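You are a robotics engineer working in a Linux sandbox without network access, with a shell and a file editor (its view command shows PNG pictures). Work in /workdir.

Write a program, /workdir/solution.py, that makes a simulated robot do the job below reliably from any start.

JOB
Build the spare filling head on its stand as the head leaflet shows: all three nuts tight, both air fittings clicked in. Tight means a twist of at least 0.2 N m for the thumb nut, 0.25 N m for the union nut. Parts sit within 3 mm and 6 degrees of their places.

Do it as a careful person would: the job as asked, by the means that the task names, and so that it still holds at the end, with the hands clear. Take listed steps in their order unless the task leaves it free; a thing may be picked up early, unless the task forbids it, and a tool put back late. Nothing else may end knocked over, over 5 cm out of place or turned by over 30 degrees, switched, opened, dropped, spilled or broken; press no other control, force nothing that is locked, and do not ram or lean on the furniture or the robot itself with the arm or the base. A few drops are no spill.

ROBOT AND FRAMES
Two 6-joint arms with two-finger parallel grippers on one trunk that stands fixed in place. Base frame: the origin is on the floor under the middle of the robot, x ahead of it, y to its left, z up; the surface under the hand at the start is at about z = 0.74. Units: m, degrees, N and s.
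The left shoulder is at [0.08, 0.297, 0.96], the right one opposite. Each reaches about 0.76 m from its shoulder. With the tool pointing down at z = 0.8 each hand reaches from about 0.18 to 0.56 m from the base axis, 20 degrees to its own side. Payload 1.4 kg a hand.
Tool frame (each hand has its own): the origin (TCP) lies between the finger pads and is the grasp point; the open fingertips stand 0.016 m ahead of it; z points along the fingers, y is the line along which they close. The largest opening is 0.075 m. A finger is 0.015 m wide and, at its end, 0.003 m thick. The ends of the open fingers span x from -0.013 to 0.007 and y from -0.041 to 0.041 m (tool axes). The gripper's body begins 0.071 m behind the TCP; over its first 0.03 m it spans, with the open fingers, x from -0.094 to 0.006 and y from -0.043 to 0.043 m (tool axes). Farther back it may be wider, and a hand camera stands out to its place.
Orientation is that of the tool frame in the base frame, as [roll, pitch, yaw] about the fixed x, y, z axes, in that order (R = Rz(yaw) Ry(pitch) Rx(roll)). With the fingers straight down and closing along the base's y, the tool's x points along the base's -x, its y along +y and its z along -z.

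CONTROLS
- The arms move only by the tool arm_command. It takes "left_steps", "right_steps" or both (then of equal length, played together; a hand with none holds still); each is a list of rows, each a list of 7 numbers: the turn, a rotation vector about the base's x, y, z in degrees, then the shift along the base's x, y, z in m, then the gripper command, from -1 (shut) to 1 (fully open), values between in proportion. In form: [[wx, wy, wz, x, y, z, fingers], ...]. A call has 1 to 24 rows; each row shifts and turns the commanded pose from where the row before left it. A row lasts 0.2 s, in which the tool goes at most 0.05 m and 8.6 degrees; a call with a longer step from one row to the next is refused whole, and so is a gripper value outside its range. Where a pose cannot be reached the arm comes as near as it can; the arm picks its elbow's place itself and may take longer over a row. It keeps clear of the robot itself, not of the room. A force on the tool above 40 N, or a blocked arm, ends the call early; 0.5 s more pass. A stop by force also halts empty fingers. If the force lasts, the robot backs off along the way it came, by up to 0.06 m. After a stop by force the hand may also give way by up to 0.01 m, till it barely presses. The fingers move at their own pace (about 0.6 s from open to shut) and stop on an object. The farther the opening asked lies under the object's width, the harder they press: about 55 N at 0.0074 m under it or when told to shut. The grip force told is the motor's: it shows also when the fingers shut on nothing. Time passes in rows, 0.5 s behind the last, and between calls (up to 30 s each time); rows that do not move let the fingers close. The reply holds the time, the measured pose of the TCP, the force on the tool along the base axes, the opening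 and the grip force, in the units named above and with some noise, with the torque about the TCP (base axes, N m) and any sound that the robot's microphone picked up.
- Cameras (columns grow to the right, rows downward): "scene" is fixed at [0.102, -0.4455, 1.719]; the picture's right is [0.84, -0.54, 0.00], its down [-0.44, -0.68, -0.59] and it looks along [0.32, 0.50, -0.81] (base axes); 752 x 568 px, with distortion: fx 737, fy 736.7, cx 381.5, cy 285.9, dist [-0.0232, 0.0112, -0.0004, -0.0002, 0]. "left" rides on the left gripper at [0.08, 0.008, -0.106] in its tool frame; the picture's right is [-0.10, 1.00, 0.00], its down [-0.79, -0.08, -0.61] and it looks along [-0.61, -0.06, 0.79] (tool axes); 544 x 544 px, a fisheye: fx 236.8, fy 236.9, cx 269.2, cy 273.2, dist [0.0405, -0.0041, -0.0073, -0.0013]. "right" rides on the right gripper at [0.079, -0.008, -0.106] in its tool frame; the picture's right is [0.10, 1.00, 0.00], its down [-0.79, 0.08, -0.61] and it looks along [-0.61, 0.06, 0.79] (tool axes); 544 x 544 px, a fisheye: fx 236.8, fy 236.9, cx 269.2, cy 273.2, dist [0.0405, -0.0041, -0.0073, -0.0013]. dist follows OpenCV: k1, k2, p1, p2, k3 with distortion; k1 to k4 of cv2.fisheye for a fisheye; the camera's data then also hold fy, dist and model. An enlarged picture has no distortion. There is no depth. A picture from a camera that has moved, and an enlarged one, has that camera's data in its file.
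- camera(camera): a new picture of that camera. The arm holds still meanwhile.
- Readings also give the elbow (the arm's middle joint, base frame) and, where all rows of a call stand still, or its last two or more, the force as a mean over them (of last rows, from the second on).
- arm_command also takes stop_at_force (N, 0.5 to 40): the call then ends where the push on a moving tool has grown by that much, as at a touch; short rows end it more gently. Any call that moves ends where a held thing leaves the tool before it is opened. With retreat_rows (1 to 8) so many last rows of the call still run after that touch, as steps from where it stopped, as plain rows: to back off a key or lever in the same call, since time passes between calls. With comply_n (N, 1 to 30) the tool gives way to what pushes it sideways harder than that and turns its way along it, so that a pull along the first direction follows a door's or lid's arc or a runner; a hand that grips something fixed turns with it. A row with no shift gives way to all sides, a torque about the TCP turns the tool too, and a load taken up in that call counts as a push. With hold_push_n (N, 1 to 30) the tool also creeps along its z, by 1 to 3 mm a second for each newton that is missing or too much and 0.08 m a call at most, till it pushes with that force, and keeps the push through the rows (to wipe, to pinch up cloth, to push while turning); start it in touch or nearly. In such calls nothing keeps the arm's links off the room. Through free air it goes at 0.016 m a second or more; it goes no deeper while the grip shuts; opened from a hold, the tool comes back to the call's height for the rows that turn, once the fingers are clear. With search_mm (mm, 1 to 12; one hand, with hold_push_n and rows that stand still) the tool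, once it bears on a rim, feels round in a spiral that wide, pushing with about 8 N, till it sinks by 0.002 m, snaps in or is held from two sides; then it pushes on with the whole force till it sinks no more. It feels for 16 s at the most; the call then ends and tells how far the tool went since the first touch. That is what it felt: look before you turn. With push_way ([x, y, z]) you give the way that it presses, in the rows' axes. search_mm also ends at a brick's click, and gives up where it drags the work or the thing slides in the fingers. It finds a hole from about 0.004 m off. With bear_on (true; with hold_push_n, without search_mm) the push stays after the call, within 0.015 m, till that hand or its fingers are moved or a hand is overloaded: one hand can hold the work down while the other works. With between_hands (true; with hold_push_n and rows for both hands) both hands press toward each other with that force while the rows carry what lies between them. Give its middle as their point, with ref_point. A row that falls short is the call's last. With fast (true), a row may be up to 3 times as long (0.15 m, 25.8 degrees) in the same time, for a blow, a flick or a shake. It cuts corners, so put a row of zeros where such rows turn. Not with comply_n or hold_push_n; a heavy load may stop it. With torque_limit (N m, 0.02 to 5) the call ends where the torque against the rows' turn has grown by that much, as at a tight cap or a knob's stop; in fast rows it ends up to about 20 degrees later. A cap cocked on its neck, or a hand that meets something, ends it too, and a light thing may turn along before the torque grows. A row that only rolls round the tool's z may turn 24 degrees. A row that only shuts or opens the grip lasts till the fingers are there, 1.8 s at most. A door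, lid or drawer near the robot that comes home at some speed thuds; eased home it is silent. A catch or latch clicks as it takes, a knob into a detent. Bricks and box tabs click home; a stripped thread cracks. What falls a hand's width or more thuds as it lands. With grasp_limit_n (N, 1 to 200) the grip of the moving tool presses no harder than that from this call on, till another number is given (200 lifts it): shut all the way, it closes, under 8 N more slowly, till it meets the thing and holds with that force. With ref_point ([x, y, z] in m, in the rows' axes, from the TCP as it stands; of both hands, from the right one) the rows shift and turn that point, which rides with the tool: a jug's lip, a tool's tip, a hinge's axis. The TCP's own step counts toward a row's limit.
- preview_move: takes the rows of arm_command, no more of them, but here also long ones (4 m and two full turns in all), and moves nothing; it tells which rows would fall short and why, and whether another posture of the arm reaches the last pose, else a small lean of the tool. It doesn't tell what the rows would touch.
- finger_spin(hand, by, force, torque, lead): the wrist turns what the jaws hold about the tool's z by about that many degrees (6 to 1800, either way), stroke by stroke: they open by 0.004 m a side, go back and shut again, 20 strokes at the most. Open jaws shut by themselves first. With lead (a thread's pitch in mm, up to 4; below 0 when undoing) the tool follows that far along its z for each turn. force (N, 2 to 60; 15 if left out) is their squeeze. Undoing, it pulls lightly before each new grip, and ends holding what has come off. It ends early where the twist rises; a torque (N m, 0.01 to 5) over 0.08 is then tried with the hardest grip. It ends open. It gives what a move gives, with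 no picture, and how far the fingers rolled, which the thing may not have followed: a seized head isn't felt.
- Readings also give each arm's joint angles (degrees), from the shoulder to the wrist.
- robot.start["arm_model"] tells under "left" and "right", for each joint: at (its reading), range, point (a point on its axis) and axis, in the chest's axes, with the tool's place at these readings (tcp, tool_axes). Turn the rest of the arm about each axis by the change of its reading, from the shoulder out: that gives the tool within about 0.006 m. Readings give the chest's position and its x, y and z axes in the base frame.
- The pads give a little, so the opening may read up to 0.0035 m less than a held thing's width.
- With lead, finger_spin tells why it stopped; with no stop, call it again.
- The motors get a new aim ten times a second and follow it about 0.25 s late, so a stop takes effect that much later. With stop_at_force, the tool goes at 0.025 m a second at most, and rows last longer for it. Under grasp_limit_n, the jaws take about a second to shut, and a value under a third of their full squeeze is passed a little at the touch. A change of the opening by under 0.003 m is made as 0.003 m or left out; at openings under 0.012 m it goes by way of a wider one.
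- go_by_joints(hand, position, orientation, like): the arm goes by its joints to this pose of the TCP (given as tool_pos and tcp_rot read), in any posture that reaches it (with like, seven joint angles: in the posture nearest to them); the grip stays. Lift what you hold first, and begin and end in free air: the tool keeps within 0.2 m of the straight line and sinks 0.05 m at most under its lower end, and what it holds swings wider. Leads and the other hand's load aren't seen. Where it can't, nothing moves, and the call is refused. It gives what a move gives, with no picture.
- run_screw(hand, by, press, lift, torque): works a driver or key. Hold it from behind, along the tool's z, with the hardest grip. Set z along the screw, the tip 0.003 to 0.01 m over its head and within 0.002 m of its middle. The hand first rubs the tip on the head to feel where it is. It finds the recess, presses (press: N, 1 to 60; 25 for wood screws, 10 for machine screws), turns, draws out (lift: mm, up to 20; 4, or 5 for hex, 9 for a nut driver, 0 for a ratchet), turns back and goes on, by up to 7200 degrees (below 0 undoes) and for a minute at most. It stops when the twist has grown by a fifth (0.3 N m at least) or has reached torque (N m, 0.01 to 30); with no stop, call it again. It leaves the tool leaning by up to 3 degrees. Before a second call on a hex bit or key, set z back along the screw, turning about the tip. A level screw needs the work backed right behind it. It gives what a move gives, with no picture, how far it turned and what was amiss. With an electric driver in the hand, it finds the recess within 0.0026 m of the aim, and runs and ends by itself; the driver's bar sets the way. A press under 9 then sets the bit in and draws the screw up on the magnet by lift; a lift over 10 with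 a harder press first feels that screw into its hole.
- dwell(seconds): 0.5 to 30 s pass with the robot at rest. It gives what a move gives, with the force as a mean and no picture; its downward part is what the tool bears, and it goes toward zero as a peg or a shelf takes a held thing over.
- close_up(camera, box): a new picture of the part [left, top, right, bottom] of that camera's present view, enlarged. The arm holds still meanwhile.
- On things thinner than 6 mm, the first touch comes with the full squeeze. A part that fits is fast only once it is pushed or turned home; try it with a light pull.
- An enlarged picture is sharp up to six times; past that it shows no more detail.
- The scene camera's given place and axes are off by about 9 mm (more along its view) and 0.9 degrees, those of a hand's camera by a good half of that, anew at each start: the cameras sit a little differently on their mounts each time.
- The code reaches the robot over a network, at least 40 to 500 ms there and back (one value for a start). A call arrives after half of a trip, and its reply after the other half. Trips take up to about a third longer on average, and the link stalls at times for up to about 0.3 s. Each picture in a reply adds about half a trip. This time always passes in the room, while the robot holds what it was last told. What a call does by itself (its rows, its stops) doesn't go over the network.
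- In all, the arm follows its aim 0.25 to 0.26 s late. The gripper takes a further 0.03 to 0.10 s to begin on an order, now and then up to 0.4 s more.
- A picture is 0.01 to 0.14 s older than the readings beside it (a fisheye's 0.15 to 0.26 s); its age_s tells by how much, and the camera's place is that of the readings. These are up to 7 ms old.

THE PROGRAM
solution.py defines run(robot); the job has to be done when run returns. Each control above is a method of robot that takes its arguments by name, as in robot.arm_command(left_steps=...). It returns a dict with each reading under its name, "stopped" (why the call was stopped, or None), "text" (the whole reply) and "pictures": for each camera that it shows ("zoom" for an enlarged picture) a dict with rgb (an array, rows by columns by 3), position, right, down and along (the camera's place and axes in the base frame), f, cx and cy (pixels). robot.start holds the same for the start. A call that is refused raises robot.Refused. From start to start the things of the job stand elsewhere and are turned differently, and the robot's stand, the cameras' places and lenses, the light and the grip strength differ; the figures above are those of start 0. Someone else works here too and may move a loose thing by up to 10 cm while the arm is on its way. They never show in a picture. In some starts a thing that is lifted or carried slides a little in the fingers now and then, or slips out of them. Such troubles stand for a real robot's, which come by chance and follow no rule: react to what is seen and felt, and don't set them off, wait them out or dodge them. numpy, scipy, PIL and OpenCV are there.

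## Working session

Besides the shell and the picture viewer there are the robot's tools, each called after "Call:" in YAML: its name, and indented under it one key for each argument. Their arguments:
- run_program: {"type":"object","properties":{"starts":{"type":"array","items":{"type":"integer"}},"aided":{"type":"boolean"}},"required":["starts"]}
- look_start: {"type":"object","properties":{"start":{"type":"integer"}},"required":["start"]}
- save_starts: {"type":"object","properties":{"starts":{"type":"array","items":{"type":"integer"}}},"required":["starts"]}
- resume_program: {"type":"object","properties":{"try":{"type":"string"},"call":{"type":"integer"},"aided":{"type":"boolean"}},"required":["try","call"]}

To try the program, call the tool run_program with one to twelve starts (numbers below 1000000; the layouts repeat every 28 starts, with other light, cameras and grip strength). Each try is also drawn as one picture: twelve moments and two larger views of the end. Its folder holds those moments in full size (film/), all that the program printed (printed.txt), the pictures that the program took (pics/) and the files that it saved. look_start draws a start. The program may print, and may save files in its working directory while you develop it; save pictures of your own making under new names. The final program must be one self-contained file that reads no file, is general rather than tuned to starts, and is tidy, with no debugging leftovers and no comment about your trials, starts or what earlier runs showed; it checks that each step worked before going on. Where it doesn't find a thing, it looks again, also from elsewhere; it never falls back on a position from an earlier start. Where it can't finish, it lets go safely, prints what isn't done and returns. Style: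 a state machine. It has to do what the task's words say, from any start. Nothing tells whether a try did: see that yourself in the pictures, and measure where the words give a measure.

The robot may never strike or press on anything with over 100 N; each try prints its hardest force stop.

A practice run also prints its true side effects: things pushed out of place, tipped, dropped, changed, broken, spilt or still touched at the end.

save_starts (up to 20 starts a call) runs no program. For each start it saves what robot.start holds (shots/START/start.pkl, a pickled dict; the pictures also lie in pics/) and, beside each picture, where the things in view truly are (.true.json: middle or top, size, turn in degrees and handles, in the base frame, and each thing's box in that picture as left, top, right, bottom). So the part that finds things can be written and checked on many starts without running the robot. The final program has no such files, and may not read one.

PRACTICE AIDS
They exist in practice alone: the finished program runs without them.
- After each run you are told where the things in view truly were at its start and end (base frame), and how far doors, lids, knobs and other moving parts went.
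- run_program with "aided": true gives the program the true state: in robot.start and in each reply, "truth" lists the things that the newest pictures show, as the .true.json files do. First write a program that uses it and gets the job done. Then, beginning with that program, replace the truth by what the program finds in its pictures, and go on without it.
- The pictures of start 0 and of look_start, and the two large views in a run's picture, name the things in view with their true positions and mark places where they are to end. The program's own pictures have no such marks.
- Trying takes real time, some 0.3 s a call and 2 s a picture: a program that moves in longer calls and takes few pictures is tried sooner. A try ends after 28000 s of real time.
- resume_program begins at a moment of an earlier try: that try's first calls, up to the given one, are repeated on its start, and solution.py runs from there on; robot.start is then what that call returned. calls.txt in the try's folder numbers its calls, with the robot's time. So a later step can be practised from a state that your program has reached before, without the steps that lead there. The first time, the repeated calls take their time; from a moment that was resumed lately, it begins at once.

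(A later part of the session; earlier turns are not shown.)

```bash
cd /workdir; cat src/k_job.py
```

```text
# --------------------------------------------------------------------------
# The state machine
# --------------------------------------------------------------------------

State = enum.Enum("State", "ORIENT SURVEY CHOOSE SEEK REACH GRASP CARRY SET_DOWN INSERT LEVEL SCREW CLICK "
                           "RELEASE CHECK RECOVER FINISH END")


class Job:
    """Each state is a method of the same name that returns the next state."""
    MOST_TROUBLES = 40
    LOOKOUTS = np.array([(-300, 90, 0), (-300, -170, 0), (-40, -170, 0), (-40, 70, 0),
                         (200, 70, 0), (200, -170, 0), (420, -170, 0), (420, 90, 0)]) * MM

    def __init__(self, robot):
        self.robot, self.world = robot, World()
        ahead = hinge(2, -90 * DEG, (0.52, 0.12, 0.74))
        self.calibration = Calibration({hand: Chain(robot.start, hand) for hand in HANDS}, inv(ahead))
        self.arms = {hand: Arm(robot, hand, self.calibration) for hand in HANDS}
        self.arms["left"].mate, self.arms["right"].mate = self.arms["right"], self.arms["left"]
        self.eyes = Eyes(robot, self.arms, self.calibration, self.world)
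        self.planner = Planner(self.arms, self.calibration, self.world)
        self.finder = Finder(self.world)
        self.move, self.troubles, self.oriented, self.doubted, self.bound = None, 0, False, set(), {}

    def run(self, state=State.ORIENT):
        while state is not State.END:
            try:
                state = getattr(self, state.name.lower())()
            except (Trouble, self.robot.Refused, ValueError) as trouble:
                print(f"{state.name}: {trouble}")
                self.troubles += 1
                state = State.END if state is State.FINISH else State.RECOVER
            if self.troubles >= self.MOST_TROUBLES and state in (State.ORIENT, State.SURVEY, State.CHOOSE):
                state = State.FINISH

    @property
    def arm(self):
        return self.move.arm

    @property
    def part(self):
        return self.move.part

    # ---- getting about

    def facing(self, arm, target, out, height, tilt, aside=0.0, twist=0.0):
        """The posture with the tool so far out from the shoulder toward a target."""
        turn = bearing(target - arm.foot)
        return arm.solve(pose(arm.foot + heading(turn + aside) * out + EZ * height, leaning(turn + twist, tilt)))

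    def apart(self, arm, q, mate_q):
        mate = arm.mate
        return clearance(*arm_balls(arm.frames(q[None]), OPEN), arm_bodies(mate.frames(mate_q), mate.opening), 0.1)[0]

    def travel(self, arm, q, pace=1.0, onward=()):
        """Goes to a posture; the other arm makes room for it and for the postures that are to follow."""
        mate, self.bound[arm] = arm.mate, arm.frames(q)[-1]
        crowded = min(self.apart(arm, at, mate.q) for at in (q, *onward)) < 25 * MM
        way = None if crowded and not (mate.parked or mate.part) else self.planner.route(arm, q)
        for who in (mate, arm):
            retreat = None if way or who.parked or who.part else self.planner.route(who, who.park)
            if retreat:
                who.glide(retreat)
                way = self.planner.route(arm, q)
        if way is None:
            raise Trouble(f"no free way for the {arm.hand} arm")
        arm.glide(way, pace)

    def spread(self, arm, opening):
        """Sets the opening for the next move, after rising to where the fingers have room for it."""
        openings, bodies = np.linspace(arm.opening, opening, 4), self.world.bodies()
        for way in self.planner.ladder(arm, arm.q):
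            if min(self.planner.slack(arm, way[-1][None], width, bodies, 10 * MM)[0] for width in openings) > 4 * MM:
                if way[1:]:
                    arm.glide(way[1:], 0.4)
                break
        arm.grip = opening

    def shift(self, arm, vector, pace=0.4):
        arm.glide(arm.line(shifted(arm.T, vector)), pace, free=False)

    def post_watcher(self):
        """Brings the idle hand to where its camera sees the part's place from the side."""
        arm, part, mate = self.arm, self.part, self.arm.mate
        lift = EZ * (part.kind.gates[0] - part.kind.drop + 4 * MM)
        working, last = arm.solve([shifted(self.move.place, lift), self.move.place])
        ghost = Body(part.shape, shifted(self.move.place, lift) @ arm.hold)
        bodies = self.world.bodies(part)

        def merit(q):
            if mate.room(q) < 4 * DEG or min(self.apart(mate, q, at) for at in (arm.q, working, last)) < 35 * MM:
                return 0
            if self.planner.slack(mate, q[None], mate.opening, bodies, 30 * MM)[0] < 20 * MM:
                return 0
            view = self.eyes.view(mate.hand, postures={arm.hand: working, mate.hand: q})
            shown = self.eyes.visible(view, apply(ghost.T, part.kind.points), bodies).mean()
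            sideways = abs(unit(ghost.middle - view.eye) @ self.move.place[:3, 1])
            return shown * (0.3 + sideways) / (0.2 + norm(ghost.middle - view.eye))

        posts = [self.facing(mate, ghost.middle, out, height, 50 * DEG, aside * DEG) for out in (0.27, 0.33, 0.4)
                 for height in (0.18, 0.24, 0.3) for aside in (-18, 0, 18)]
        best = max(posts, key=merit)
        if merit(best) > 1.25 * merit(mate.q):
            self.spread(mate, OPEN)
            self.travel(mate, best)

    # ---- looking

    def look(self, part):
        """Enlarged, registered views of a part at the stand from the cameras that can see it."""
        points = apply(part.T, part.kind.points)
        low, high = points.min(0) - 18 * MM, points.max(0) + [18 * MM, 18 * MM, 0]
        region = np.array(box(*zip(low - EZ * 20 * MM, high)))
        views = []
        for camera in (*HANDS, "scene"):
            if self.eyes.visible(self.eyes.view(camera), points, self.world.bodies(part)).mean() > 0.1:
                view = self.eyes.zoom(camera, region)
                if self.eyes.register([view], part):
                    views.append(view)
        return views

    def measure(self, part, shift, turn):
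        """Corrects the pose of a part at the stand, expected within a shift and a turn."""
        if not part.adopt(part.sight(self.look(part), self.world.bodies(), np.diag([shift] * 3 + [turn] * 3))):
            raise Trouble(f"the {part.kind.name} is not seen where it should be")
        if self.arm.part is part:
            self.arm.carry(part)

    def eye_on(self, arm, part, spread):
        """Corrects the pose of a part by one hand's own picture, sinking it only a little; tells if it may be there."""
        shape, points = part.shape, apply(part.T, part.kind.points)
        if self.eyes.visible(self.eyes.view(arm.hand), points, self.world.bodies(part)).mean() < 0.4:
            return True
        view = self.eyes.zoom(arm.hand, part.middle + unit(shape.corners - shape.middle) * (shape.radius + 20 * MM))
        lowest, found = part.middle[2] - 3 * MM, part.adopt(part.sight([view], self.world.bodies(), spread))
        ray = unit(part.middle - view.eye)
        part.T = shifted(part.T, ray * max(0, lowest - part.middle[2]) / min(ray[2], -0.5))
        return found

    def clear_scene(self):
        """Folds the arms out of the scene camera's view."""
        for arm in self.arms.values():
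            if not arm.parked:
                self.travel(arm, arm.park)

    def sight_from_above(self):
        """Views of the whole table from the scene camera, or None."""
        self.clear_scene()
        cells = self.world.grid(30 * MM).reshape(-1, 3) + EZ * 20 * MM
        views = [self.eyes.take("scene")] + self.eyes.tiles("scene", cells, 2.5, 7)
        if self.eyes.register(views):
            self.eyes.scene = views[0].T
            return views
        return None

    def sight_of(self, target, stretch):
        """Views of the table round a target from the nearer hand, or None."""
        arm = min(self.arms.values(), key=lambda arm: norm(arm.foot - target))
        share = np.interp(norm(arm.foot - target), [0.2, 0.6], [0, 1])
        for out, height in itertools.product((stretch, stretch / 2, 0), (0.25, 0.29, 0.33)):
            q = self.facing(arm, target, 0.22 + share * (0.19 + out), height, share * (32 + 100 * out) * DEG)
            if arm.room(q) > 3 * DEG and self.planner.slack(arm, q[None], OPEN, self.world.bodies(), 0.1)[0] > 15 * MM:
                self.travel(arm, q)
                cells = self.world.grid(25 * MM).reshape(-1, 3) + EZ * 20 * MM
                near = cells[np.linalg.norm(cells - target, axis=1) < 0.26]
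                views = [self.eyes.take(arm.hand)] + self.eyes.tiles(arm.hand, near, 3.2, 4)
                return views if self.eyes.register(views) else None
        return None

    # ---- states

    def orient(self):
        """Finds the bench, and learns each arm's errors from pictures of the stand."""
        for arm in self.arms.values():
            arm.retake()
            arm.grip = 30 * MM
            arm.glide([arm.FOLDED, arm.park])
        self.eyes.find_bench()
        for hand, arm in self.arms.items():
            far = min(norm(arm.foot) - 0.03, 0.52)
            arm.glide([arm.FOLDED, self.facing(arm, np.zeros(3), np.clip(far - 0.1, 0.3, 0.42), 0.23, 20 * DEG)])
            self.eyes.find_mount(hand)
            self.eyes.register([self.eyes.take(hand)])
            stations = (0.33, 0.18, 0, 55), (far, 0.17, 40, 0), (0.33, 0.18, 10, -55), (0.33, 0.22, 55, 0)
            for out, height, tilt, twist in stations:
                self.travel(arm, self.facing(arm, np.zeros(3), out, height, tilt * DEG, twist=twist * DEG))
                self.eyes.register([self.eyes.take(hand), self.eyes.zoom(hand, STAND.corners)])
            arm.grip = OPEN
            self.travel(arm, arm.park)
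        self.oriented = True
        return State.SURVEY

    def survey(self):
        """Finds all loose parts anew; if one is missing, it looks again from other places."""
        self.finder.charts, self.finder.former = [], [(part.kind, part.T) for part in self.world.loose()]
        for scatter in (0, 70 * MM):
            for target in (None, *self.LOOKOUTS + scatter * RANDOM.uniform(-1, 1, self.LOOKOUTS.shape) * [1, 1, 0]):
                views = self.sight_from_above() if target is None else self.sight_of(target, 2 * scatter)
                if views:
                    self.finder.chart(views)
            for part in () if scatter else self.world.loose():
                part.T = None
            for chart in self.finder.charts:
                chart.add(self.world.loose())
            self.finder.search()
            if all(part.T is not None for part in self.world.parts):
                break
        self.finder.charts, due = [], self.world.due()
        return State.SEEK if due.T is not None and due.entered else State.CHOOSE

    def choose(self):
        """Picks the next move: for the part whose turn it is, or for one that is in its way."""
        self.move, part = None, self.world.due()
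        if part is None:
            return State.FINISH
        if part.T is None:
            return State.SEEK
        if part.seated:
            self.move = self.planner.sweep(part)
            return State.SCREW
        if part.cocked:
            self.move = self.planner.straddle(part)
        for loose in self.world.loose() if part.kind is not BUFFERS else ():
            if self.move is None and loose is not part and not loose.handled and self.planner.in_the_way(loose):
                self.move = self.planner.dare(self.planner.stage, loose)
        self.move = self.move or self.planner.dare(self.planner.advance, part)
        if self.move is None:
            part.handled += 1
            self.finder.refuted.append((part.kind, part.T))
            raise Trouble(f"no way to take the {part.kind.name}")
        return State.REACH

    def seek(self):
        """Turns both hand cameras to the seat of a part that seems to be in it, or is nowhere else to be found."""
        part = self.world.due()
        for arm in self.arms.values():
            out, height = RANDOM.uniform((0.27, 0.2), (0.33, 0.3))
            self.spread(arm, OPEN)
            self.travel(arm, self.facing(arm, part.seat[:3, 3], out, height, 40 * DEG))
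        if part.T is None:
            print(f"SEEK: the {part.kind.name} is not on the bench")
            self.troubles += 3
            part.T, part.missed = part.seat, part.missed + 1
        self.move = Move(0, part, arm, 0, OPEN, None, None, part.seat, True)
        return State.CHECK

    def holding(self):
        """Tells by the fingers' opening if the part is between them."""
        arm, width = self.arm, self.move.width
        return max(width - 5.5 * MM, 0.8 * MM) < arm.opening < width + 3 * MM

    def grasp_pose(self):
        """The tool's pose on the part; at a lying part the fingertips stay just off what it lies on."""
        T = self.part.T @ self.move.grip
        sunk = self.part.floor(self.part.T) - apply(T, both_fingers(self.move.width)[:, :3])[:, 2].min()
        return shifted(T, EZ * max(0, sunk + 0.3 * MM) * (self.part.T[2, 2] < 0.9))

    def reach(self):
        """Brings the open hand over the part, and makes sure that the loose parts lie as they did."""
        arm, part, move, T = self.arm, self.part, self.move, self.grasp_pose()
        move.hover = self.planner.headroom(arm, T, move.opening, self.world.bodies(part))
        self.spread(arm, move.opening)
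        self.travel(arm, arm.solve(shifted(T, EZ * move.hover)), onward=[arm.solve(T)])
        views = [self.eyes.take(arm.hand), self.eyes.take("scene")]
        self.eyes.register(views[:1])
        for moved in set(self.finder.gone(views)) - self.doubted:
            self.doubted.add(moved)
            raise Trouble(f"the {moved.kind.name} has been moved")
        if not self.eye_on(arm, part, np.diag([3 * MM, 3 * MM, 1.5 * MM, 0.4 * DEG, 0.4 * DEG, 1.5 * DEG])):
            self.finder.refuted.append((part.kind, part.T))
            raise Trouble(f"the {part.kind.name} is not where it seemed to be")
        return State.GRASP

    def approach(self, lift, **tolerances):
        """Brings the open fingers to their place on the part, or so far over it."""
        T = shifted(self.grasp_pose(), EZ * lift)
        self.arm.settle(T, PAD, **tolerances)
        if norm(gap(T, self.arm.T)[0]) > 13 * MM:
            raise Trouble(f"the fingers do not get to the {self.part.kind.name}")

    def grasp(self):
        """Takes the part and lifts it; one that is stuck in its seat is every other time only pushed on."""
        arm, part, move = self.arm, self.part, self.move
        for lift in np.arange(move.hover - 4 * MM, 6 * MM, -12 * MM) if move.tight or move.hover > HOVER else ():
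            self.approach(lift, along=3 * MM)
        arm.glide(arm.line(shifted(self.grasp_pose(), EZ * 1.5 * MM)), 0.25)
        self.approach(0, across=1.5 * MM)
        self.eye_on(arm, part, np.diag([1.5 * MM] * 3 + [0.3 * DEG] * 3))
        self.approach(0, across=1.2 * MM)
        arm.fingers(0, part.kind.squeeze)
        arm.relax()
        part.handled += 1
        self.troubles += part.handled > 5
        askew = abs(move.grip[2, 1]) > (0.2 if arm.opening > move.width + 3 * MM else 0.8)
        if askew:
            move.width = max(arm.opening, 10 * MM)
        if not self.holding():
            raise Trouble(f"the fingers are {arm.opening / MM:.0f} mm apart on the {part.kind.name}")
        move.origin, self.doubted, arm.heard = part.T, set(), ""
        arm.carry(part)
        if askew:
            self.planner.aside(move)
        else:
            pinched = apply(move.grip, PAD)
            arm.hold = turned(arm.hold, swing(arm.hold[:3, 2], arm.hold[:3, 2] * [1, 0, 1]), apply(arm.hold, pinched))
            arm.hold[1, 3] -= apply(arm.hold, pinched)[1]
        if move.levels:
            return State.LEVEL
        if move.final and part.entered and not part.kind.hoop and part.handled % 2 == 0:
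            return State.INSERT
        move.lifted = True
        self.shift(arm, EZ * move.hover, 0.25)
        if not self.holding():
            raise Trouble(f"the {part.kind.name} did not come along")
        return State.CARRY

    def carry(self):
        """Takes the part to just over its goal."""
        arm, part, move = self.arm, self.part, self.move
        lift = self.planner.entry(part) if move.final else HOVER
        goal = part.kind.nearest(shifted(move.goal, EZ * lift), move.place @ arm.hold)
        if part.over_seat and part.height < self.planner.entry(part):
            self.shift(arm, EZ * (self.planner.entry(part) - part.height), 0.25)
        self.travel(arm, arm.solve(goal @ inv(arm.hold)), 0.8, [arm.solve(move.place)])
        return State.INSERT if move.final else State.SET_DOWN

    def tool_for(self, goal, lift=0.0):
        """The tool's pose that has the held part at a goal, or over it."""
        return self.part.kind.nearest(shifted(goal, EZ * lift), self.part.T) @ inv(self.arm.hold)

    def set_down(self):
        """Stands the part on the table, to be taken anew later."""
        arm, part = self.arm, self.part
        self.eye_on(arm, part, np.diag([2 * MM] * 3 + [2 * DEG] * 3))
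        arm.carry(part)
        arm.press(arm.line(self.tool_for(self.move.goal, -1.5 * MM)), PAD, 1.5, pace=0.2)
        return State.RELEASE

    def align(self, gate, guided=False):
        """Brings the part just over a gate, so that a dip of the shoulder lands it in the middle."""
        arm, part = self.arm, self.part
        nose, over, across = EZ * part.kind.nose, 5 * MM, 1.5 * MM if guided else 0.45 * MM
        for attempt in range(6):
            point = apply(arm.hold, nose)
            way = EZ if guided else arm.jacobian(arm.q, point)[:3, 1]
            way = unit(way * np.sign(way[2]))
            goal = shifted(self.tool_for(part.seat, gate), way * over)
            miss = apply(goal, point) - apply(arm.T, point)
            if attempt and norm(np.cross(miss, way)) < across + 0.1 * MM * (attempt + 1) and abs(miss @ way) < 4 * MM:
                return
            if norm(miss) > 8 * MM or miss[2] > over - MM:
                arm.glide(arm.line(shifted(goal, EZ * 2 * MM)), 0.25, free=miss[2] < 0)
            arm.settle(goal, point, way, across, 2.5 * MM, part.kind.turn, tries=10, sink=over - 0.5 * MM)
            self.measure(part, 1.3 * MM, 1 * DEG)

    def dip(self, depth, pushes):
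        """Lowers the part by the shoulder alone, pushing harder while it hangs; tells if it got down."""
        arm, part = self.arm, self.part
        point = apply(arm.hold, EZ * part.kind.nose)
        goal = arm.q + np.eye(6)[1] * (depth - part.height) / arm.jacobian(arm.q, point)[2, 1]
        for force, shake in pushes:
            if part.height > depth + 2.2 * MM:
                arm.press([goal], point, force, shake, 2, pace=0.15)
        return part.height <= depth + 2.2 * MM

    def insert(self):
        """Steers the part through each of its gates by sight, and presses it down onto its seat or its thread."""
        arm, part, kind = self.arm, self.part, self.part.kind
        self.post_watcher()
        self.measure(part, 3.2 * MM, 2 * DEG)
        if kind.click and self.move.lifted and norm(apply(arm.hold @ self.move.grip, PAD) - PAD) > 6.2 * MM:
            raise Trouble(f"the {kind.name} has slid in the fingers")
        for gate in kind.gates[self.move.lifted | (kind.gates < part.height + 3 * MM)]:
            depth = max(gate - (3.7 if kind.click else 6.5) * MM, kind.drop)
            for _ in range(5):
                self.align(gate, guided=gate < kind.gates[0])
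                if self.dip(depth, ((1, 0), (3, 0.6 * DEG), (5, 1.6 * DEG))):
                    break
                self.shift(arm, EZ * (gate + 5 * MM - part.height))
            else:
                raise Trouble(f"the {kind.name} does not go in")
        if kind.coil:
            self.align(2.5 * MM)
            self.dip(MM, [(0.5, 0)])
        for force, shake in () if kind.coil else ((2, 0), (5, 0.6 * DEG), (8, 1.6 * DEG)):
            if part.height > kind.drop + kind.thread + MM:
                way = arm.line(self.tool_for(part.seat, kind.drop + kind.thread))
                arm.press(way, apply(arm.hold, EZ * kind.nose), force, shake, 2)
        arm.relax()
        if not part.entered:
            raise Trouble(f"the {kind.name} has missed its seat")
        return State.CLICK if kind.click else State.RELEASE

    def level(self):
        """Turns a cocked ring level, with its low side drawn against its host, and slides it down."""
        arm, part, ring = self.arm, self.part, self.part.kind.hoop
        with contextlib.suppress(Trouble):
            self.measure(part, 2 * MM, 3 * DEG)
        uphill = -heading(bearing(part.T[:3, 2])) * MM
        for shift, force in ((uphill + EZ * (ring.gates[0] - 4 * MM), 1), (EZ * ring.drop, 3)):
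            arm.press(arm.line(self.tool_for(shifted(part.seat, shift))), arm.hold[:3, 3], force, 0.6 * DEG)
        return State.RELEASE

    def screw(self):
        """Runs a nut down with a grip that slips at a safe torque; once the nut resists, it grips harder."""
        arm, part, kind, move, tools = self.arm, self.part, self.part.kind, self.move, self.move.grip
        self.spread(arm, move.opening)
        point, left, torque, proofs = inv(tools[0])[:3, 3], part.height, 0, 0
        postures = arm.solve(shifted(part.seat, EZ * left) @ tools)
        self.travel(arm, arm.solve(shifted(part.seat @ tools[0], EZ * (left + HOVER))), onward=postures)
        arm.glide(arm.line(shifted(part.seat @ tools[0], EZ * left)), 0.25)
        idle = [arm.stroke(postures, point, 0)]
        while proofs < 2:
            if left < -2 * kind.pitch:
                raise Trouble(f"the {kind.name} does not come tight")
            proving, part.T = torque > 0.13 and left < 1.5 * MM, shifted(part.seat, EZ * max(left, 0))
            postures = arm.solve(part.T @ tools[-6 * proving:])
            arm.glide(list(postures[-2::-1]))
            arm.fingers(0, (0.85 + 0.6 * proving) / move.width + 3)
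            if not self.holding():
                raise Trouble(f"the fingers miss the {kind.name}")
            reading = arm.stroke(postures, point, 4)
            torque = reading - np.median(idle)
            idle += [reading - 0.04] * int(left > 2 * MM)
            proofs = proofs + 1 if proving and torque > kind.torque + 0.03 else 0
            left -= kind.pitch * (len(postures) - 1) / 36
            arm.relax()
            arm.fingers(move.opening)
        part.firm = True
        self.shift(arm, EZ * HOVER, 0.25)
        return State.CHECK

    def snapped(self):
        return self.part.kind.click and ("snap" in self.arm.heard or "click" in self.arm.heard)

    def click(self):
        """Presses a fitting harder and harder till it is heard to snap in."""
        arm, part = self.arm, self.part
        for force in (12, 19, 26, 32):
            with contextlib.suppress(Stop):
                arm.press([arm.solve(shifted(arm.T, -EZ * max(part.height, MM)))], arm.hold[:3, 3], force, 0.5 * DEG)
            arm.relax()
            if self.snapped():
                return State.RELEASE
            self.measure(part, 1.5 * MM, 2 * DEG)
            if abs(part.height) > 4 * MM:
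                break
        raise Trouble(f"the {part.kind.name} does not click in")

    def release(self):
        """Lets go; fingers that have no room to open take the part a little higher first."""
        arm, part, move = self.arm, self.part, self.move
        opening = min(move.width + 11 * MM, OPEN)
        part.firm |= self.snapped()
        arm.relax()
        arm.carry(None)
        arm.fingers(opening)
        for _ in range(3):
            if arm.opening < move.width + 3 * MM:
                arm.fingers(0, part.kind.squeeze)
                self.shift(arm, EZ * 4 * MM)
                arm.fingers(opening)
        self.shift(arm, EZ * HOVER, 0.25)
        if move.final:
            return State.CHECK
        part.T = shifted(part.kind.nearest(move.goal, part.T), gap(move.goal, part.T)[0] * [1, 1, 0])
        return State.CHOOSE

    def check(self):
        """Looks for the part in its seat and on the way into it; one that sits badly is taken up again."""
        part, kind, fits = self.part, self.part.kind, []
        home = part.T = kind.nearest(shifted(part.seat, EZ * np.clip(part.height, 0, kind.thread)), part.T)
        if not (kind.click and part.firm):
            views, spread = self.look(part), np.diag([1.5 * MM, 1.5 * MM, 2.5 * MM] + [2 * DEG] * 3)
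            for T in (home, *[kind.nearest(snag, home) for snag in part.snags]):
                if not fits or fits[0].credit < 0.6 or fits[0].T[2, 2] < math.cos(6 * DEG):
                    part.T = T
                    fits.append(part.sight(views, self.world.bodies(), spread))
            if not part.adopt(max(fits, key=lambda fit: fit.credit + 0.04 * (fit is fits[0]))):
                part.T, part.seated = None, False
                raise Trouble(f"the {kind.name} is not seen in its place")
        shift, turn = gap(kind.nearest(part.seat, part.T), part.T)
        centred = not kind.coil or norm(shift[:2]) < (1.5 + 0.3 * part.handled) * MM
        level = -2.6 * MM < shift[2] < kind.thread + 2.6 * MM and norm(turn) < 6 * DEG
        part.firm &= shift[2] < 2.6 * MM or not kind.thread
        part.seated = centred and level and (part.firm or not kind.click)
        part.done = part.seated and part.firm
        if part.done:
            self.planner.failures.clear()
        elif not part.seated:
            print(f"CHECK: the {kind.name} is {norm(shift) / MM:.1f} mm and {norm(turn) / DEG:.0f} degrees off")
            self.troubles += 1
        return State.CHOOSE

    def recover(self):
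        """With the part still in hand, tries again if the grip is hard, or puts it down; else surveys the bench."""
        if self.move is None:
            return State.SURVEY if self.oriented else State.ORIENT
        arm, part, move = self.arm, self.part, self.move
        move.setbacks += 1
        self.planner.failures.append((arm, self.bound[arm]))
        if arm.part and self.holding() and move.setbacks < 6 and not self.snapped():
            if move.setbacks > 3:
                self.planner.aside(move)
            elif move.setbacks > 1 or part.kind.squeeze < FULL_SQUEEZE:
                move.goal, move.place, move.final = move.origin, move.origin @ inv(arm.hold), False
            return State.CARRY
        if arm.part and move.final and part.over_seat and move.setbacks < 6:
            return State.RELEASE
        if arm.part:
            arm.carry(None)
            part.T = None
        if arm.grip < move.width:
            arm.fingers(move.opening)
        self.move = None
        self.travel(arm, arm.park, 0.5)
        return State.SEEK if part is self.world.due() and part.T is not None and part.entered else State.SURVEY

    def finish(self):
        """Tells how far the job has got, and takes the empty hands away."""
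        undone = [part.kind.name for part in self.world.parts if not part.done]
        print("Not done: " + ", ".join(undone) if undone else "The filling head is built.")
        for arm in self.arms.values():
            way = self.planner.route(arm, arm.park)
            if way:
                arm.glide(way)
        return State.END


def run(robot):
    Job(robot).run()
```

```bash
cd /workdir; cat src/j_plan.py
```

```text
# --------------------------------------------------------------------------
# Planning: grips, places to set a part down, and ways through the air
# --------------------------------------------------------------------------

HOVER = 28 * MM


@dataclasses.dataclass
class Move:
    """One carry of a part.

    grip is the tool's pose on the part; place and goal are the poses of tool and part at the end, origin is the
    part's at the start. final: it ends in the seat. tight: there is little room round the grip. levels: it only
    sets a cocked ring straight. lifted: the part has left the place where it was taken. hover: the height over
    the grip at which the hand is clear.
    """
    cost: float
    part: Part
    arm: Arm
    width: float
    opening: float
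    grip: np.ndarray
    place: np.ndarray
    goal: np.ndarray
    final: bool
    tight: bool = False
    levels: bool = False
    lifted: bool = False
    hover: float = HOVER
    origin: np.ndarray = None
    setbacks: int = 0


class Planner:
    """Chooses moves by their cost, on what is known of the bench; it moves nothing."""
    MARGINS = np.array([9, 5.5, 3]) * MM
    SKEWS = np.array([0, -22, 22, -44, 44, -67, 67, 90]) * DEG
    ROOMY, AIRY = 8 * MM, 18 * MM

    def __init__(self, arms, calibration, world):
        self.arms, self.calibration, self.world = arms, calibration, world
        self.daring, self.failures = 0, []

    def slack(self, arm, postures, opening, bodies, enough, floor=None, load=()):
        """How far the arm keeps clear beyond its margins; fingertips may come down to a floor."""
        centres, radii = arm_balls(arm.frames(postures), opening, load)
        if floor is not None:
            centres[..., 2] += np.clip(floor + 9 * MM - centres[..., 2], 0, 4.5 * MM) * (radii < 2.6 * MM)
        free = clearance(centres, radii, [*bodies, self.world.surroundings], enough)
        return np.minimum(free, arm.off_trunk(postures, opening, enough))

    def entry(self, part):
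        """The height over its seat at which a part is well clear of what it goes into."""
        lifts = np.arange(0, 140, 2) * MM
        points = apply(part.drawn, part.kind.points) + lifts[:, None, None] * EZ
        far = clearance(points, np.zeros(points.shape[1]), self.world.before(part), 20 * MM)
        return lifts[far < 11 * MM].max()

    def headroom(self, arm, T, opening, bodies):
        """The height over a pose of the tool from which on the hand is clear of these bodies."""
        lifts = HOVER + np.arange(0, 100, 12) * MM
        postures = arm.solve(np.array([shifted(T, EZ * lift) for lift in lifts]))
        centres, radii = arm_balls(arm.frames(postures), opening)
        close = clearance(centres, radii, bodies, self.ROOMY) < 5 * MM
        reachable = np.minimum.accumulate(arm.room(postures)) > 4 * DEG
        return lifts[1:][close[:-1] & reachable[1:]].max(initial=HOVER)

    def effort(self, arm, tools, lifts):
        """How awkward these tool poses are for an arm, and its postures there at each lift."""
        postures = arm.solve(np.stack([shifted(tools, EZ * lift) for lift in lifts], -3))
        room = arm.room(postures).min(-1)
        cost = 2 * np.maximum(0, 1 - room / (22 * DEG)) ** 2 + postures[..., 0, 4:] ** 2 @ [0.5, 0.25]
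        return np.where(room > (2 if self.daring else 4.5) * DEG, cost + self.distrust(arm, tools), np.inf), postures

    def distrust(self, arm, tools):
        """A cost for tool poses like those with which an arm has lately failed."""
        return sum(2 * np.exp(3 * (np.einsum("...ij,ij", tools[..., :3, :3], T[:3, :3]) - 3))
                   * (np.linalg.norm((tools - T)[..., :2, 3], axis=-1) < 60 * MM)
                   for who, T in self.failures if who is arm)

    def tools(self, part, T, skews):
        """For each grip of a part at pose T: the tool's poses, and how far each is askew to a lying part."""
        grips = part.kind.grips[0][:, None]
        if part.kind.folds or abs(T[2, 2]) > 0.9:
            return T @ part.kind.turns @ grips, np.zeros(len(part.kind.turns))
        tools = T @ hinge(2, bearing(T[2, :2]) + np.array([0, math.pi])) @ grips
        tools, skews = np.repeat(tools @ pose(PAD), len(skews), 1), np.tile(skews, 2)
        tools[..., :3, :3] = hinge(2, skews)[:, :3, :3] @ tools[..., :3, :3]
        return tools @ pose(-PAD), abs(skews)

    def holds(self, arm, part, T, lift, bodies=None, seat=False, wanted=True):
        """For each grip of a part at pose T: the least cost, the tool's pose, the opening and if room is tight."""
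        grips, widths, costs = part.kind.grips
        tools, skews = self.tools(part, T, self.SKEWS if T is part.T else [0])
        cost, postures = self.effort(arm, tools, np.linspace(0, 1, 3) ** 1.5 * lift)
        cost[(abs(tools[..., 2, 1]) > 0.2) | (tools[..., 2, 2] > 0.2) | ~np.reshape(wanted, (-1, 1))] = np.inf
        cost += ((np.arccos(np.clip(-tools[..., 2, 2], -1, 1)) - 20 * DEG) / ((40 if seat else 60) * DEG)) ** 2
        cost += costs[:, None] + skews / (11 * DEG)
        lengths = np.ptp(part.shape.corners[:, 2]) + 2 * abs((grips @ pose(PAD))[:, 2, 3:] - part.shape.middle[2])
        spans = np.minimum((widths[:, None] + 16 * MM * np.sin(skews)) / np.cos(skews),
                           widths[:, None] * np.cos(skews) + lengths.round(2) * np.sin(skews))
        cost[spans > OPEN - 6 * MM] = np.inf
        openings, tight = np.zeros(cost.shape), np.zeros(cost.shape, bool)
        fitted = seat or (T is part.T and part.entered)
        floor = np.inf if fitted else part.floor(T)
        for span in np.unique(spans[np.isfinite(cost)]) if bodies is not None else ():
            chosen, tried = np.nonzero(np.isfinite(cost) & (spans == span)), np.minimum(span + 2 * self.MARGINS, OPEN)
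            shut = [] if fitted else [max(span - 12 * MM, 0)]
            slack = np.array([self.slack(arm, postures[chosen].reshape(-1, 6), opening, bodies, self.ROOMY, floor)
                              .reshape(-1, 3).min(1) for opening in (*tried, *shut)])
            slack = np.minimum.accumulate(slack[::-1])[::-1][:len(tried)]
            crowding = 2 * (1 - slack / self.ROOMY) ** 2 + [[0.3 * fitted], [0.3 * (not fitted)], [2]]
            crowding -= np.minimum(slack, 0) / MM
            crowding[slack < -(2 + self.daring) * MM * (T is part.T)] = np.inf
            cost[chosen] += crowding.min(0)
            openings[chosen], tight[chosen] = tried[crowding.argmin(0)], crowding.min(0) > 1.8
        best = np.arange(len(cost)), cost.argmin(1)
        return cost[best], tools[best], openings[best], tight[best]

    def seat_holds(self, arm, part, bodies):
        T = shifted(part.drawn, EZ * part.kind.drop)
        return self.holds(arm, part, T, self.entry(part) - part.kind.drop, bodies, seat=True)

    @functools.lru_cache(maxsize=40)
    def later_holds(self, arm, part):
        return self.seat_holds(arm, part, self.world.before(part))

    @staticmethod
    def move(part, arm, pick, place, goal, final):
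        best = (pick[0] + place[0]).argmin()
        return Move(pick[0][best] + place[0][best], part, arm, part.kind.grips[1][best], pick[2][best],
                    inv(part.T) @ pick[1][best], place[1][best], goal, final, pick[3][best])

    def direct(self, part, bodies):
        """The best move that takes a part straight to its seat; its cost may be infinite."""
        moves = []
        for arm in self.arms.values():
            pick = self.holds(arm, part, part.T, HOVER, bodies)
            moves.append(self.move(part, arm, pick, self.seat_holds(arm, part, bodies), part.seat, True))
        return min(moves, key=lambda move: move.cost)

    def onward(self, part, T, bodies=None):
        """The cost of taking a part from pose T to its seat when its turn has come, or else of standing it up."""
        costs, standing_up = [], np.where((part.kind.grips[0][:, 2, 2] < -0.55) & (T[2, 2] < 0.9), 9, np.inf)
        for arm in self.arms.values():
            seat = np.minimum(self.later_holds(arm, part)[0], standing_up)
            costs.append((self.holds(arm, part, T, HOVER, bodies, wanted=np.isfinite(seat))[0] + seat).min())
        return min(costs)

    def spots(self, part):
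        """Free places on the table, each with a cost for how cramped it is."""
        cells = self.world.grid(15 * MM).reshape(-1, 3)
        columns = cells[:, None] + np.array([4, 20, 60])[:, None] * EZ * MM
        free = np.minimum(clearance(columns, np.zeros(3), self.world.things(part), 0.2), self.world.margin(cells))
        free -= np.sort(part.shape.high - part.shape.low)[1] / 2
        shoulders = np.array([apply(self.calibration.base, arm.chain.foot) for arm in self.arms.values()])
        away = np.linalg.norm((cells[:, None] - shoulders)[..., :2], axis=-1)
        cost = 2 * np.maximum(0, 1 - free / (45 * MM)) ** 2
        rank = np.where(free > 12 * MM, cost + (away.min(1) / 0.1 - 3.6) ** 2 + away.max(1) / 0.3, np.inf)
        found = []
        while len(found) < 10 and np.isfinite(rank.min()):
            found.append((cells[rank.argmin()], cost[rank.argmin()]))
            rank[np.linalg.norm(cells - found[-1][0], axis=1) < 60 * MM] = np.inf
        return found

    def stage(self, part, keep_clear=None):
        """The best move that sets a part down where it can be taken to its seat from, or None."""
        bodies = self.world.bodies(part)
        picks = {arm: self.holds(arm, part, part.T, HOVER, bodies) for arm in self.arms.values()}
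        picks = {arm: pick for arm, pick in picks.items() if np.isfinite(pick[0]).any()}
        things, lying = self.world.things(part), part.T[2, 2] < 0.9
        rests = [rest for rest in part.kind.rests if rest[2, 2] > 0.9 or (lying and abs(rest[2, 2]) < 0.13)]
        options = []
        for (spot, cramped), rest in itertools.product(self.spots(part) if picks else (), rests):
            period = 360 if rest[2, 2] < 0.9 else 360 // (part.kind.folds or 360)
            for turn in range(0, period, 30):
                T = hinge(2, turn * DEG, spot) @ rest
                points = apply(T, part.kind.points)
                if clearance(points[None], np.zeros(len(points)), things, 20 * MM)[0] < 10 * MM:
                    continue
                if keep_clear is not None and norm(spot - keep_clear) < 0.15:
                    continue
                onward = self.onward(part, T)
                for arm, pick in picks.items() if np.isfinite(onward) else ():
                    hope = cramped + onward + (pick[0] + self.holds(arm, part, T, HOVER)[0]).min()
                    options.append((hope, cramped, arm, T))
        moves, later = [], self.world.before(part) + [p for p in self.world.loose() if p is not part]
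        for hope, cramped, arm, T in sorted(options, key=lambda option: option[0])[:40]:
            if not np.isfinite(hope) or len(moves) == 5:
                break
            place = self.holds(arm, part, T, HOVER, bodies, wanted=np.isfinite(picks[arm][0]))
            move = self.move(part, arm, picks[arm], place, T, False)
            if np.isfinite(move.cost):
                move.cost += cramped + self.onward(part, T, later)
            if np.isfinite(move.cost):
                moves.append(move)
        return min(moves, key=lambda move: move.cost, default=None)

    def aside(self, move):
        """Changes a move so that it sets the part down in a free place, lying as it does now."""
        arm, part = move.arm, move.part
        spots, cramped = zip(*self.spots(part))
        under = np.append(part.middle[:2], part.floor(part.T))
        motions = np.concatenate([hinge(2, np.arange(0, 360, 30) * DEG, spot) for spot in spots]) @ pose(-under)
        cost, postures = self.effort(arm, motions @ arm.T, (0, HOVER))
        slack = self.slack(arm, postures[:, 0], move.opening, self.world.bodies(part), self.ROOMY, 0)
        best = motions[(cost + np.repeat(cramped, 12) + 9 * (1 - slack / self.ROOMY) ** 2).argmin()]
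        move.goal, move.place, move.final = best @ part.T, best @ arm.T, False

    def unblock(self, part):
        """A move that takes away the nearest loose part that hems this one in, or None."""
        near = sorted((p for p in self.world.loose() if p is not part), key=lambda p: norm(p.middle - part.middle))
        for hope in (self.direct, self.any_hold):
            gone = [part]
            for neighbour in near if np.isinf(hope(part, self.world.bodies(part)).cost) else ():
                if np.isinf(hope(part, self.world.bodies(*gone, neighbour)).cost):
                    gone.append(neighbour)
                elif move := self.stage(neighbour, keep_clear=part.middle):
                    return move
        return None

    def any_hold(self, part, bodies):
        picks = [(arm, self.holds(arm, part, part.T, HOVER, bodies)) for arm in self.arms.values()]
        return min((self.move(part, arm, pick, pick, part.T, False) for arm, pick in picks), key=lambda move: move.cost)

    def in_the_way(self, part):
        """Tells if a loose part has to be moved before the head is built up over it or in front of it."""
        points = abs(apply(part.T, part.kind.points))
        if ((points[:, 0] < 134 * MM) & (points[:, 1] < 42 * MM)).any():
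            return True
        if abs(part.middle[0]) > 0.3 or part.middle[1] < -0.15:
            return False
        now, later = (self.any_hold(part, self.world.before(when)).cost for when in (self.world.due(), part))
        return later >= now + 1.5

    def dare(self, plan, part):
        """The move that a plan gives for a part, with narrower margins if need be; or None."""
        for self.daring in (0, 1.5, 3, 6, 9):
            move = plan(part)
            if move:
                break
        self.daring = 0
        return move

    def advance(self, part):
        """The next move toward seating a part, or None."""
        direct = self.direct(part, self.world.bodies(part))
        staged = self.stage(part) if direct.cost > 6 else None
        if staged and staged.cost < direct.cost + 1 - 2 * part.handled:
            return staged
        return direct if np.isfinite(direct.cost) else self.unblock(part)

    def sweep(self, part):
        """The best stroke round a nut, as a move with a grip for each 10 degrees."""
        angles, options = np.arange(720, 0, -10) * DEG, []
        for arm, (grip, width, _) in itertools.product(self.arms.values(), zip(*part.kind.grips)):
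            if grip[0, 2] > -0.1 and grip[2, 2] < -0.49:
                tools, opening = hinge(2, angles) @ grip, min(width + 22 * MM, OPEN)
                postures = arm.solve(part.drawn @ tools)
                friction = abs(np.gradient(postures, 10 * DEG, axis=0)) @ (Arm.STIFFNESS * Arm.DRAG[0])
                free = (arm.room(postures) > 9 * DEG) & (abs(postures[:, 4]) < 65 * DEG) & (friction < 3.5)
                free &= arm.room(arm.solve(shifted(part.drawn, EZ * HOVER) @ tools)) > 3 * DEG
                free &= self.slack(arm, postures, opening, self.world.bodies(part), self.ROOMY, part.kind.seat) > 0
                for run in ndimage.find_objects(ndimage.label(free)[0]):
                    spare = max(0, len(tools[run]) - 17) // 2
                    run = slice(run[0].start + spare, run[0].stop - spare)
                    if len(tools[run]) > 5:
                        cost = 5 * friction[run].mean() - len(tools[run]) + 2 * self.distrust(arm, tools[run][0])
                        options.append(Move(cost, part, arm, width, opening, tools[run], None, part.seat, True))
        if not options:
            raise Trouble(f"no room to turn the {part.kind.name}")
        return min(options, key=lambda move: move.cost)

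    def straddle(self, part):
        """The best move that takes a cocked ring by its outside and turns it level, or None."""
        ring, moves = part.kind.hoop, []
        grips, (width, *_), _ = ring.grips
        grips, opening = (ring.turns @ grips[grips[:, 2, 2] < -0.45, None]).reshape(-1, 4, 4), width + 14 * MM
        picks, places = part.T @ grips, shifted(ring.nearest(part.seat, part.T), EZ * ring.drop) @ grips
        for arm in self.arms.values():
            cost = 20 * picks[:, 2, 1] ** 2 + 4 * (1 + places[:, 2, 2])
            for tools in (picks, places):
                effort, postures = self.effort(arm, tools, (0, HOVER))
                slack = self.slack(arm, postures[:, 0], opening, self.world.bodies(part), MM)
                cost += effort - np.minimum(slack, 0) / MM
            grip, place = grips[cost.argmin()], places[cost.argmin()]
            if cost.min() < 15:
                moves.append(Move(cost.min(), part, arm, width, opening, grip, place, part.seat, True, levels=True))
        return min(moves, key=lambda move: move.cost, default=None)

    @staticmethod
    def ladder(arm, q):
        """Ways out of a posture: straight up by more and more, and then also back; the tool leans where it has to."""
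        T = arm.frames(q)[-1]
        back = (arm.foot - T[:3, 3]) * [1, 1, 0]
        leans, aheads = np.array(list(itertools.product(np.arange(-30, 60, 3) * DEG, (0, 15 * MM)))).T
        tools = np.array([shifted(turned(T, np.cross(EZ, unit(back)) * lean, apply(T, PAD)), EY * ahead)
                          for lean, ahead in zip(leans, aheads)])

        def rung(shift):
            postures = arm.solve(shifted(tools, shift))
            ease = np.minimum(arm.room(postures) / (4 * DEG), arm.off_trunk(postures, OPEN, 10 * MM) / (10 * MM))
            best = postures[(ease - abs(leans) * 0.2 / shift[2] - aheads / 0.05).argmax()]
            return np.clip(best, arm.chain.low + 4 * DEG, arm.chain.high - 4 * DEG)

        ways, up = [[q]], [q]
        for lift in np.array([25, 55, 95, 140, 190, 245, 300]) * MM:
            if T[2, 3] + lift < 0.36:
                up = up + [rung(EZ * lift)]
                ways += [up, up + [rung(EZ * lift + back * max(0, 1 - 0.3 / norm(back)))]]
        return ways

    @staticmethod
    def scramble(arm, q, slack):
        """Ways out of a posture under an overhang: each small step is the best of many for room and height."""
        way = [q]
        while len(way) < 30 and arm.frames(way[-1])[-1][2, 3] < 0.22:
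            steps = RANDOM.normal(size=(80, 6)) * RANDOM.uniform(0.04, 0.2, (80, 1)) * Arm.STRIDE
            tries = way[-1] + steps
            free = np.minimum(slack(tries), slack(tries - steps / 2) + MM)
            merit = arm.frames(tries)[-1][:, 2, 3] + 3 * free + 20 * np.minimum(free - 4 * MM, 0)
            way = way + [tries[(merit + np.minimum(arm.room(tries) - 4 * DEG, 0)).argmax()]]
            yield way

    def skims(self, arm, goal):
        """Ways that keep the tool low while it goes toward a posture, the longest first."""
        way = self.ladder(arm, arm.q)[:2][-1]
        T, there = arm.frames(np.array([way[-1], goal]))[-1]
        for share in (0.8, 0.65, 0.5, 0.35):
            shift = share * gap(T, there)[0] * [1, 1, 0]
            swivel = bearing(T[:3, 3] + shift - arm.foot) - bearing(T[:3, 3] - arm.foot)
            q = arm.solve(shifted(turned(T, EZ * swivel, T[:3, 3]), shift))
            if arm.room(q) > 5 * DEG:
                yield list(map(tuple, [*way, q]))

    def route(self, arm, goal):
        """Postures that lead an arm to this one clear of everything, or None."""
        mate = arm.mate
        bodies = self.world.bodies(arm.part) + arm_bodies(mate.frames(), mate.opening)
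        load = [np.insert(apply(arm.hold, arm.part.kind.points), 3, 0, axis=1)] if arm.part else []

        def slack(postures):
            return self.slack(arm, postures, max(arm.opening, arm.grip), bodies, self.AIRY, load=load)

        @functools.cache
        def narrowest(a, b):
            count = 2 + int(max(abs(np.subtract(a, b)) * [3, 3, 2, 1.5, 1, 1]) / (6 * DEG))
            return slack(np.linspace(a, b, count)).min()

        def cost(way):
            """The way's length; a load is best kept low and away from the table's edges."""
            way = np.array(way)
            points = arm.frames(np.linspace(way[:-1], way[1:], 5))[-1][..., :3, 3]
            peril = np.exp(-self.world.margin(points) / (0.03 + 0.5 * points[..., 2])).mean(0)
            return (abs(np.diff(way, axis=0)) / Arm.STRIDE).max(1) @ (1 + LAM * peril * bool(load))

        def climbing(ways):
            for way in (list(map(tuple, way)) for way in ways):
                least = min(narrowest(way[0], way[0]) - 1.5 * MM, 3 * MM)
                if all(narrowest(a, b) >= least for a, b in itertools.pairwise(way)):
                    yield way

        def exits(q):
            ways = list(climbing(self.ladder(arm, q)))
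            if arm.frames(np.array(ways[-1][-1]))[-1][2, 3] < 0.15:
                ways += climbing(self.scramble(arm, q, slack))
            return ways

        outs = exits(arm.q)
        for skim in self.skims(arm, goal) if load else ():
            if skim[:-1] in outs and narrowest(*skim[-2:]) >= self.AIRY:
                outs += [skim + way[1:] for way in exits(np.array(skim[-1]))]
                break
        ways = sorted(itertools.product(outs, exits(goal)), key=lambda pair: cost(pair[0] + pair[1][::-1]))
        detours = [[(q[0], *arm.FOLDED[1:]) for q in ends] for ends in ([goal], [arm.q], [arm.q, goal])]
        for detour, wanted in itertools.product(([], *detours), (self.AIRY, self.AIRY / 2, 2 * MM)):
            for out, home in ways:
                if all(narrowest(a, b) >= wanted for a, b in itertools.pairwise([out[-1], *detour, home[-1]])):
                    return list(np.array(out[1:] + detour + home[::-1]))
        return None
```

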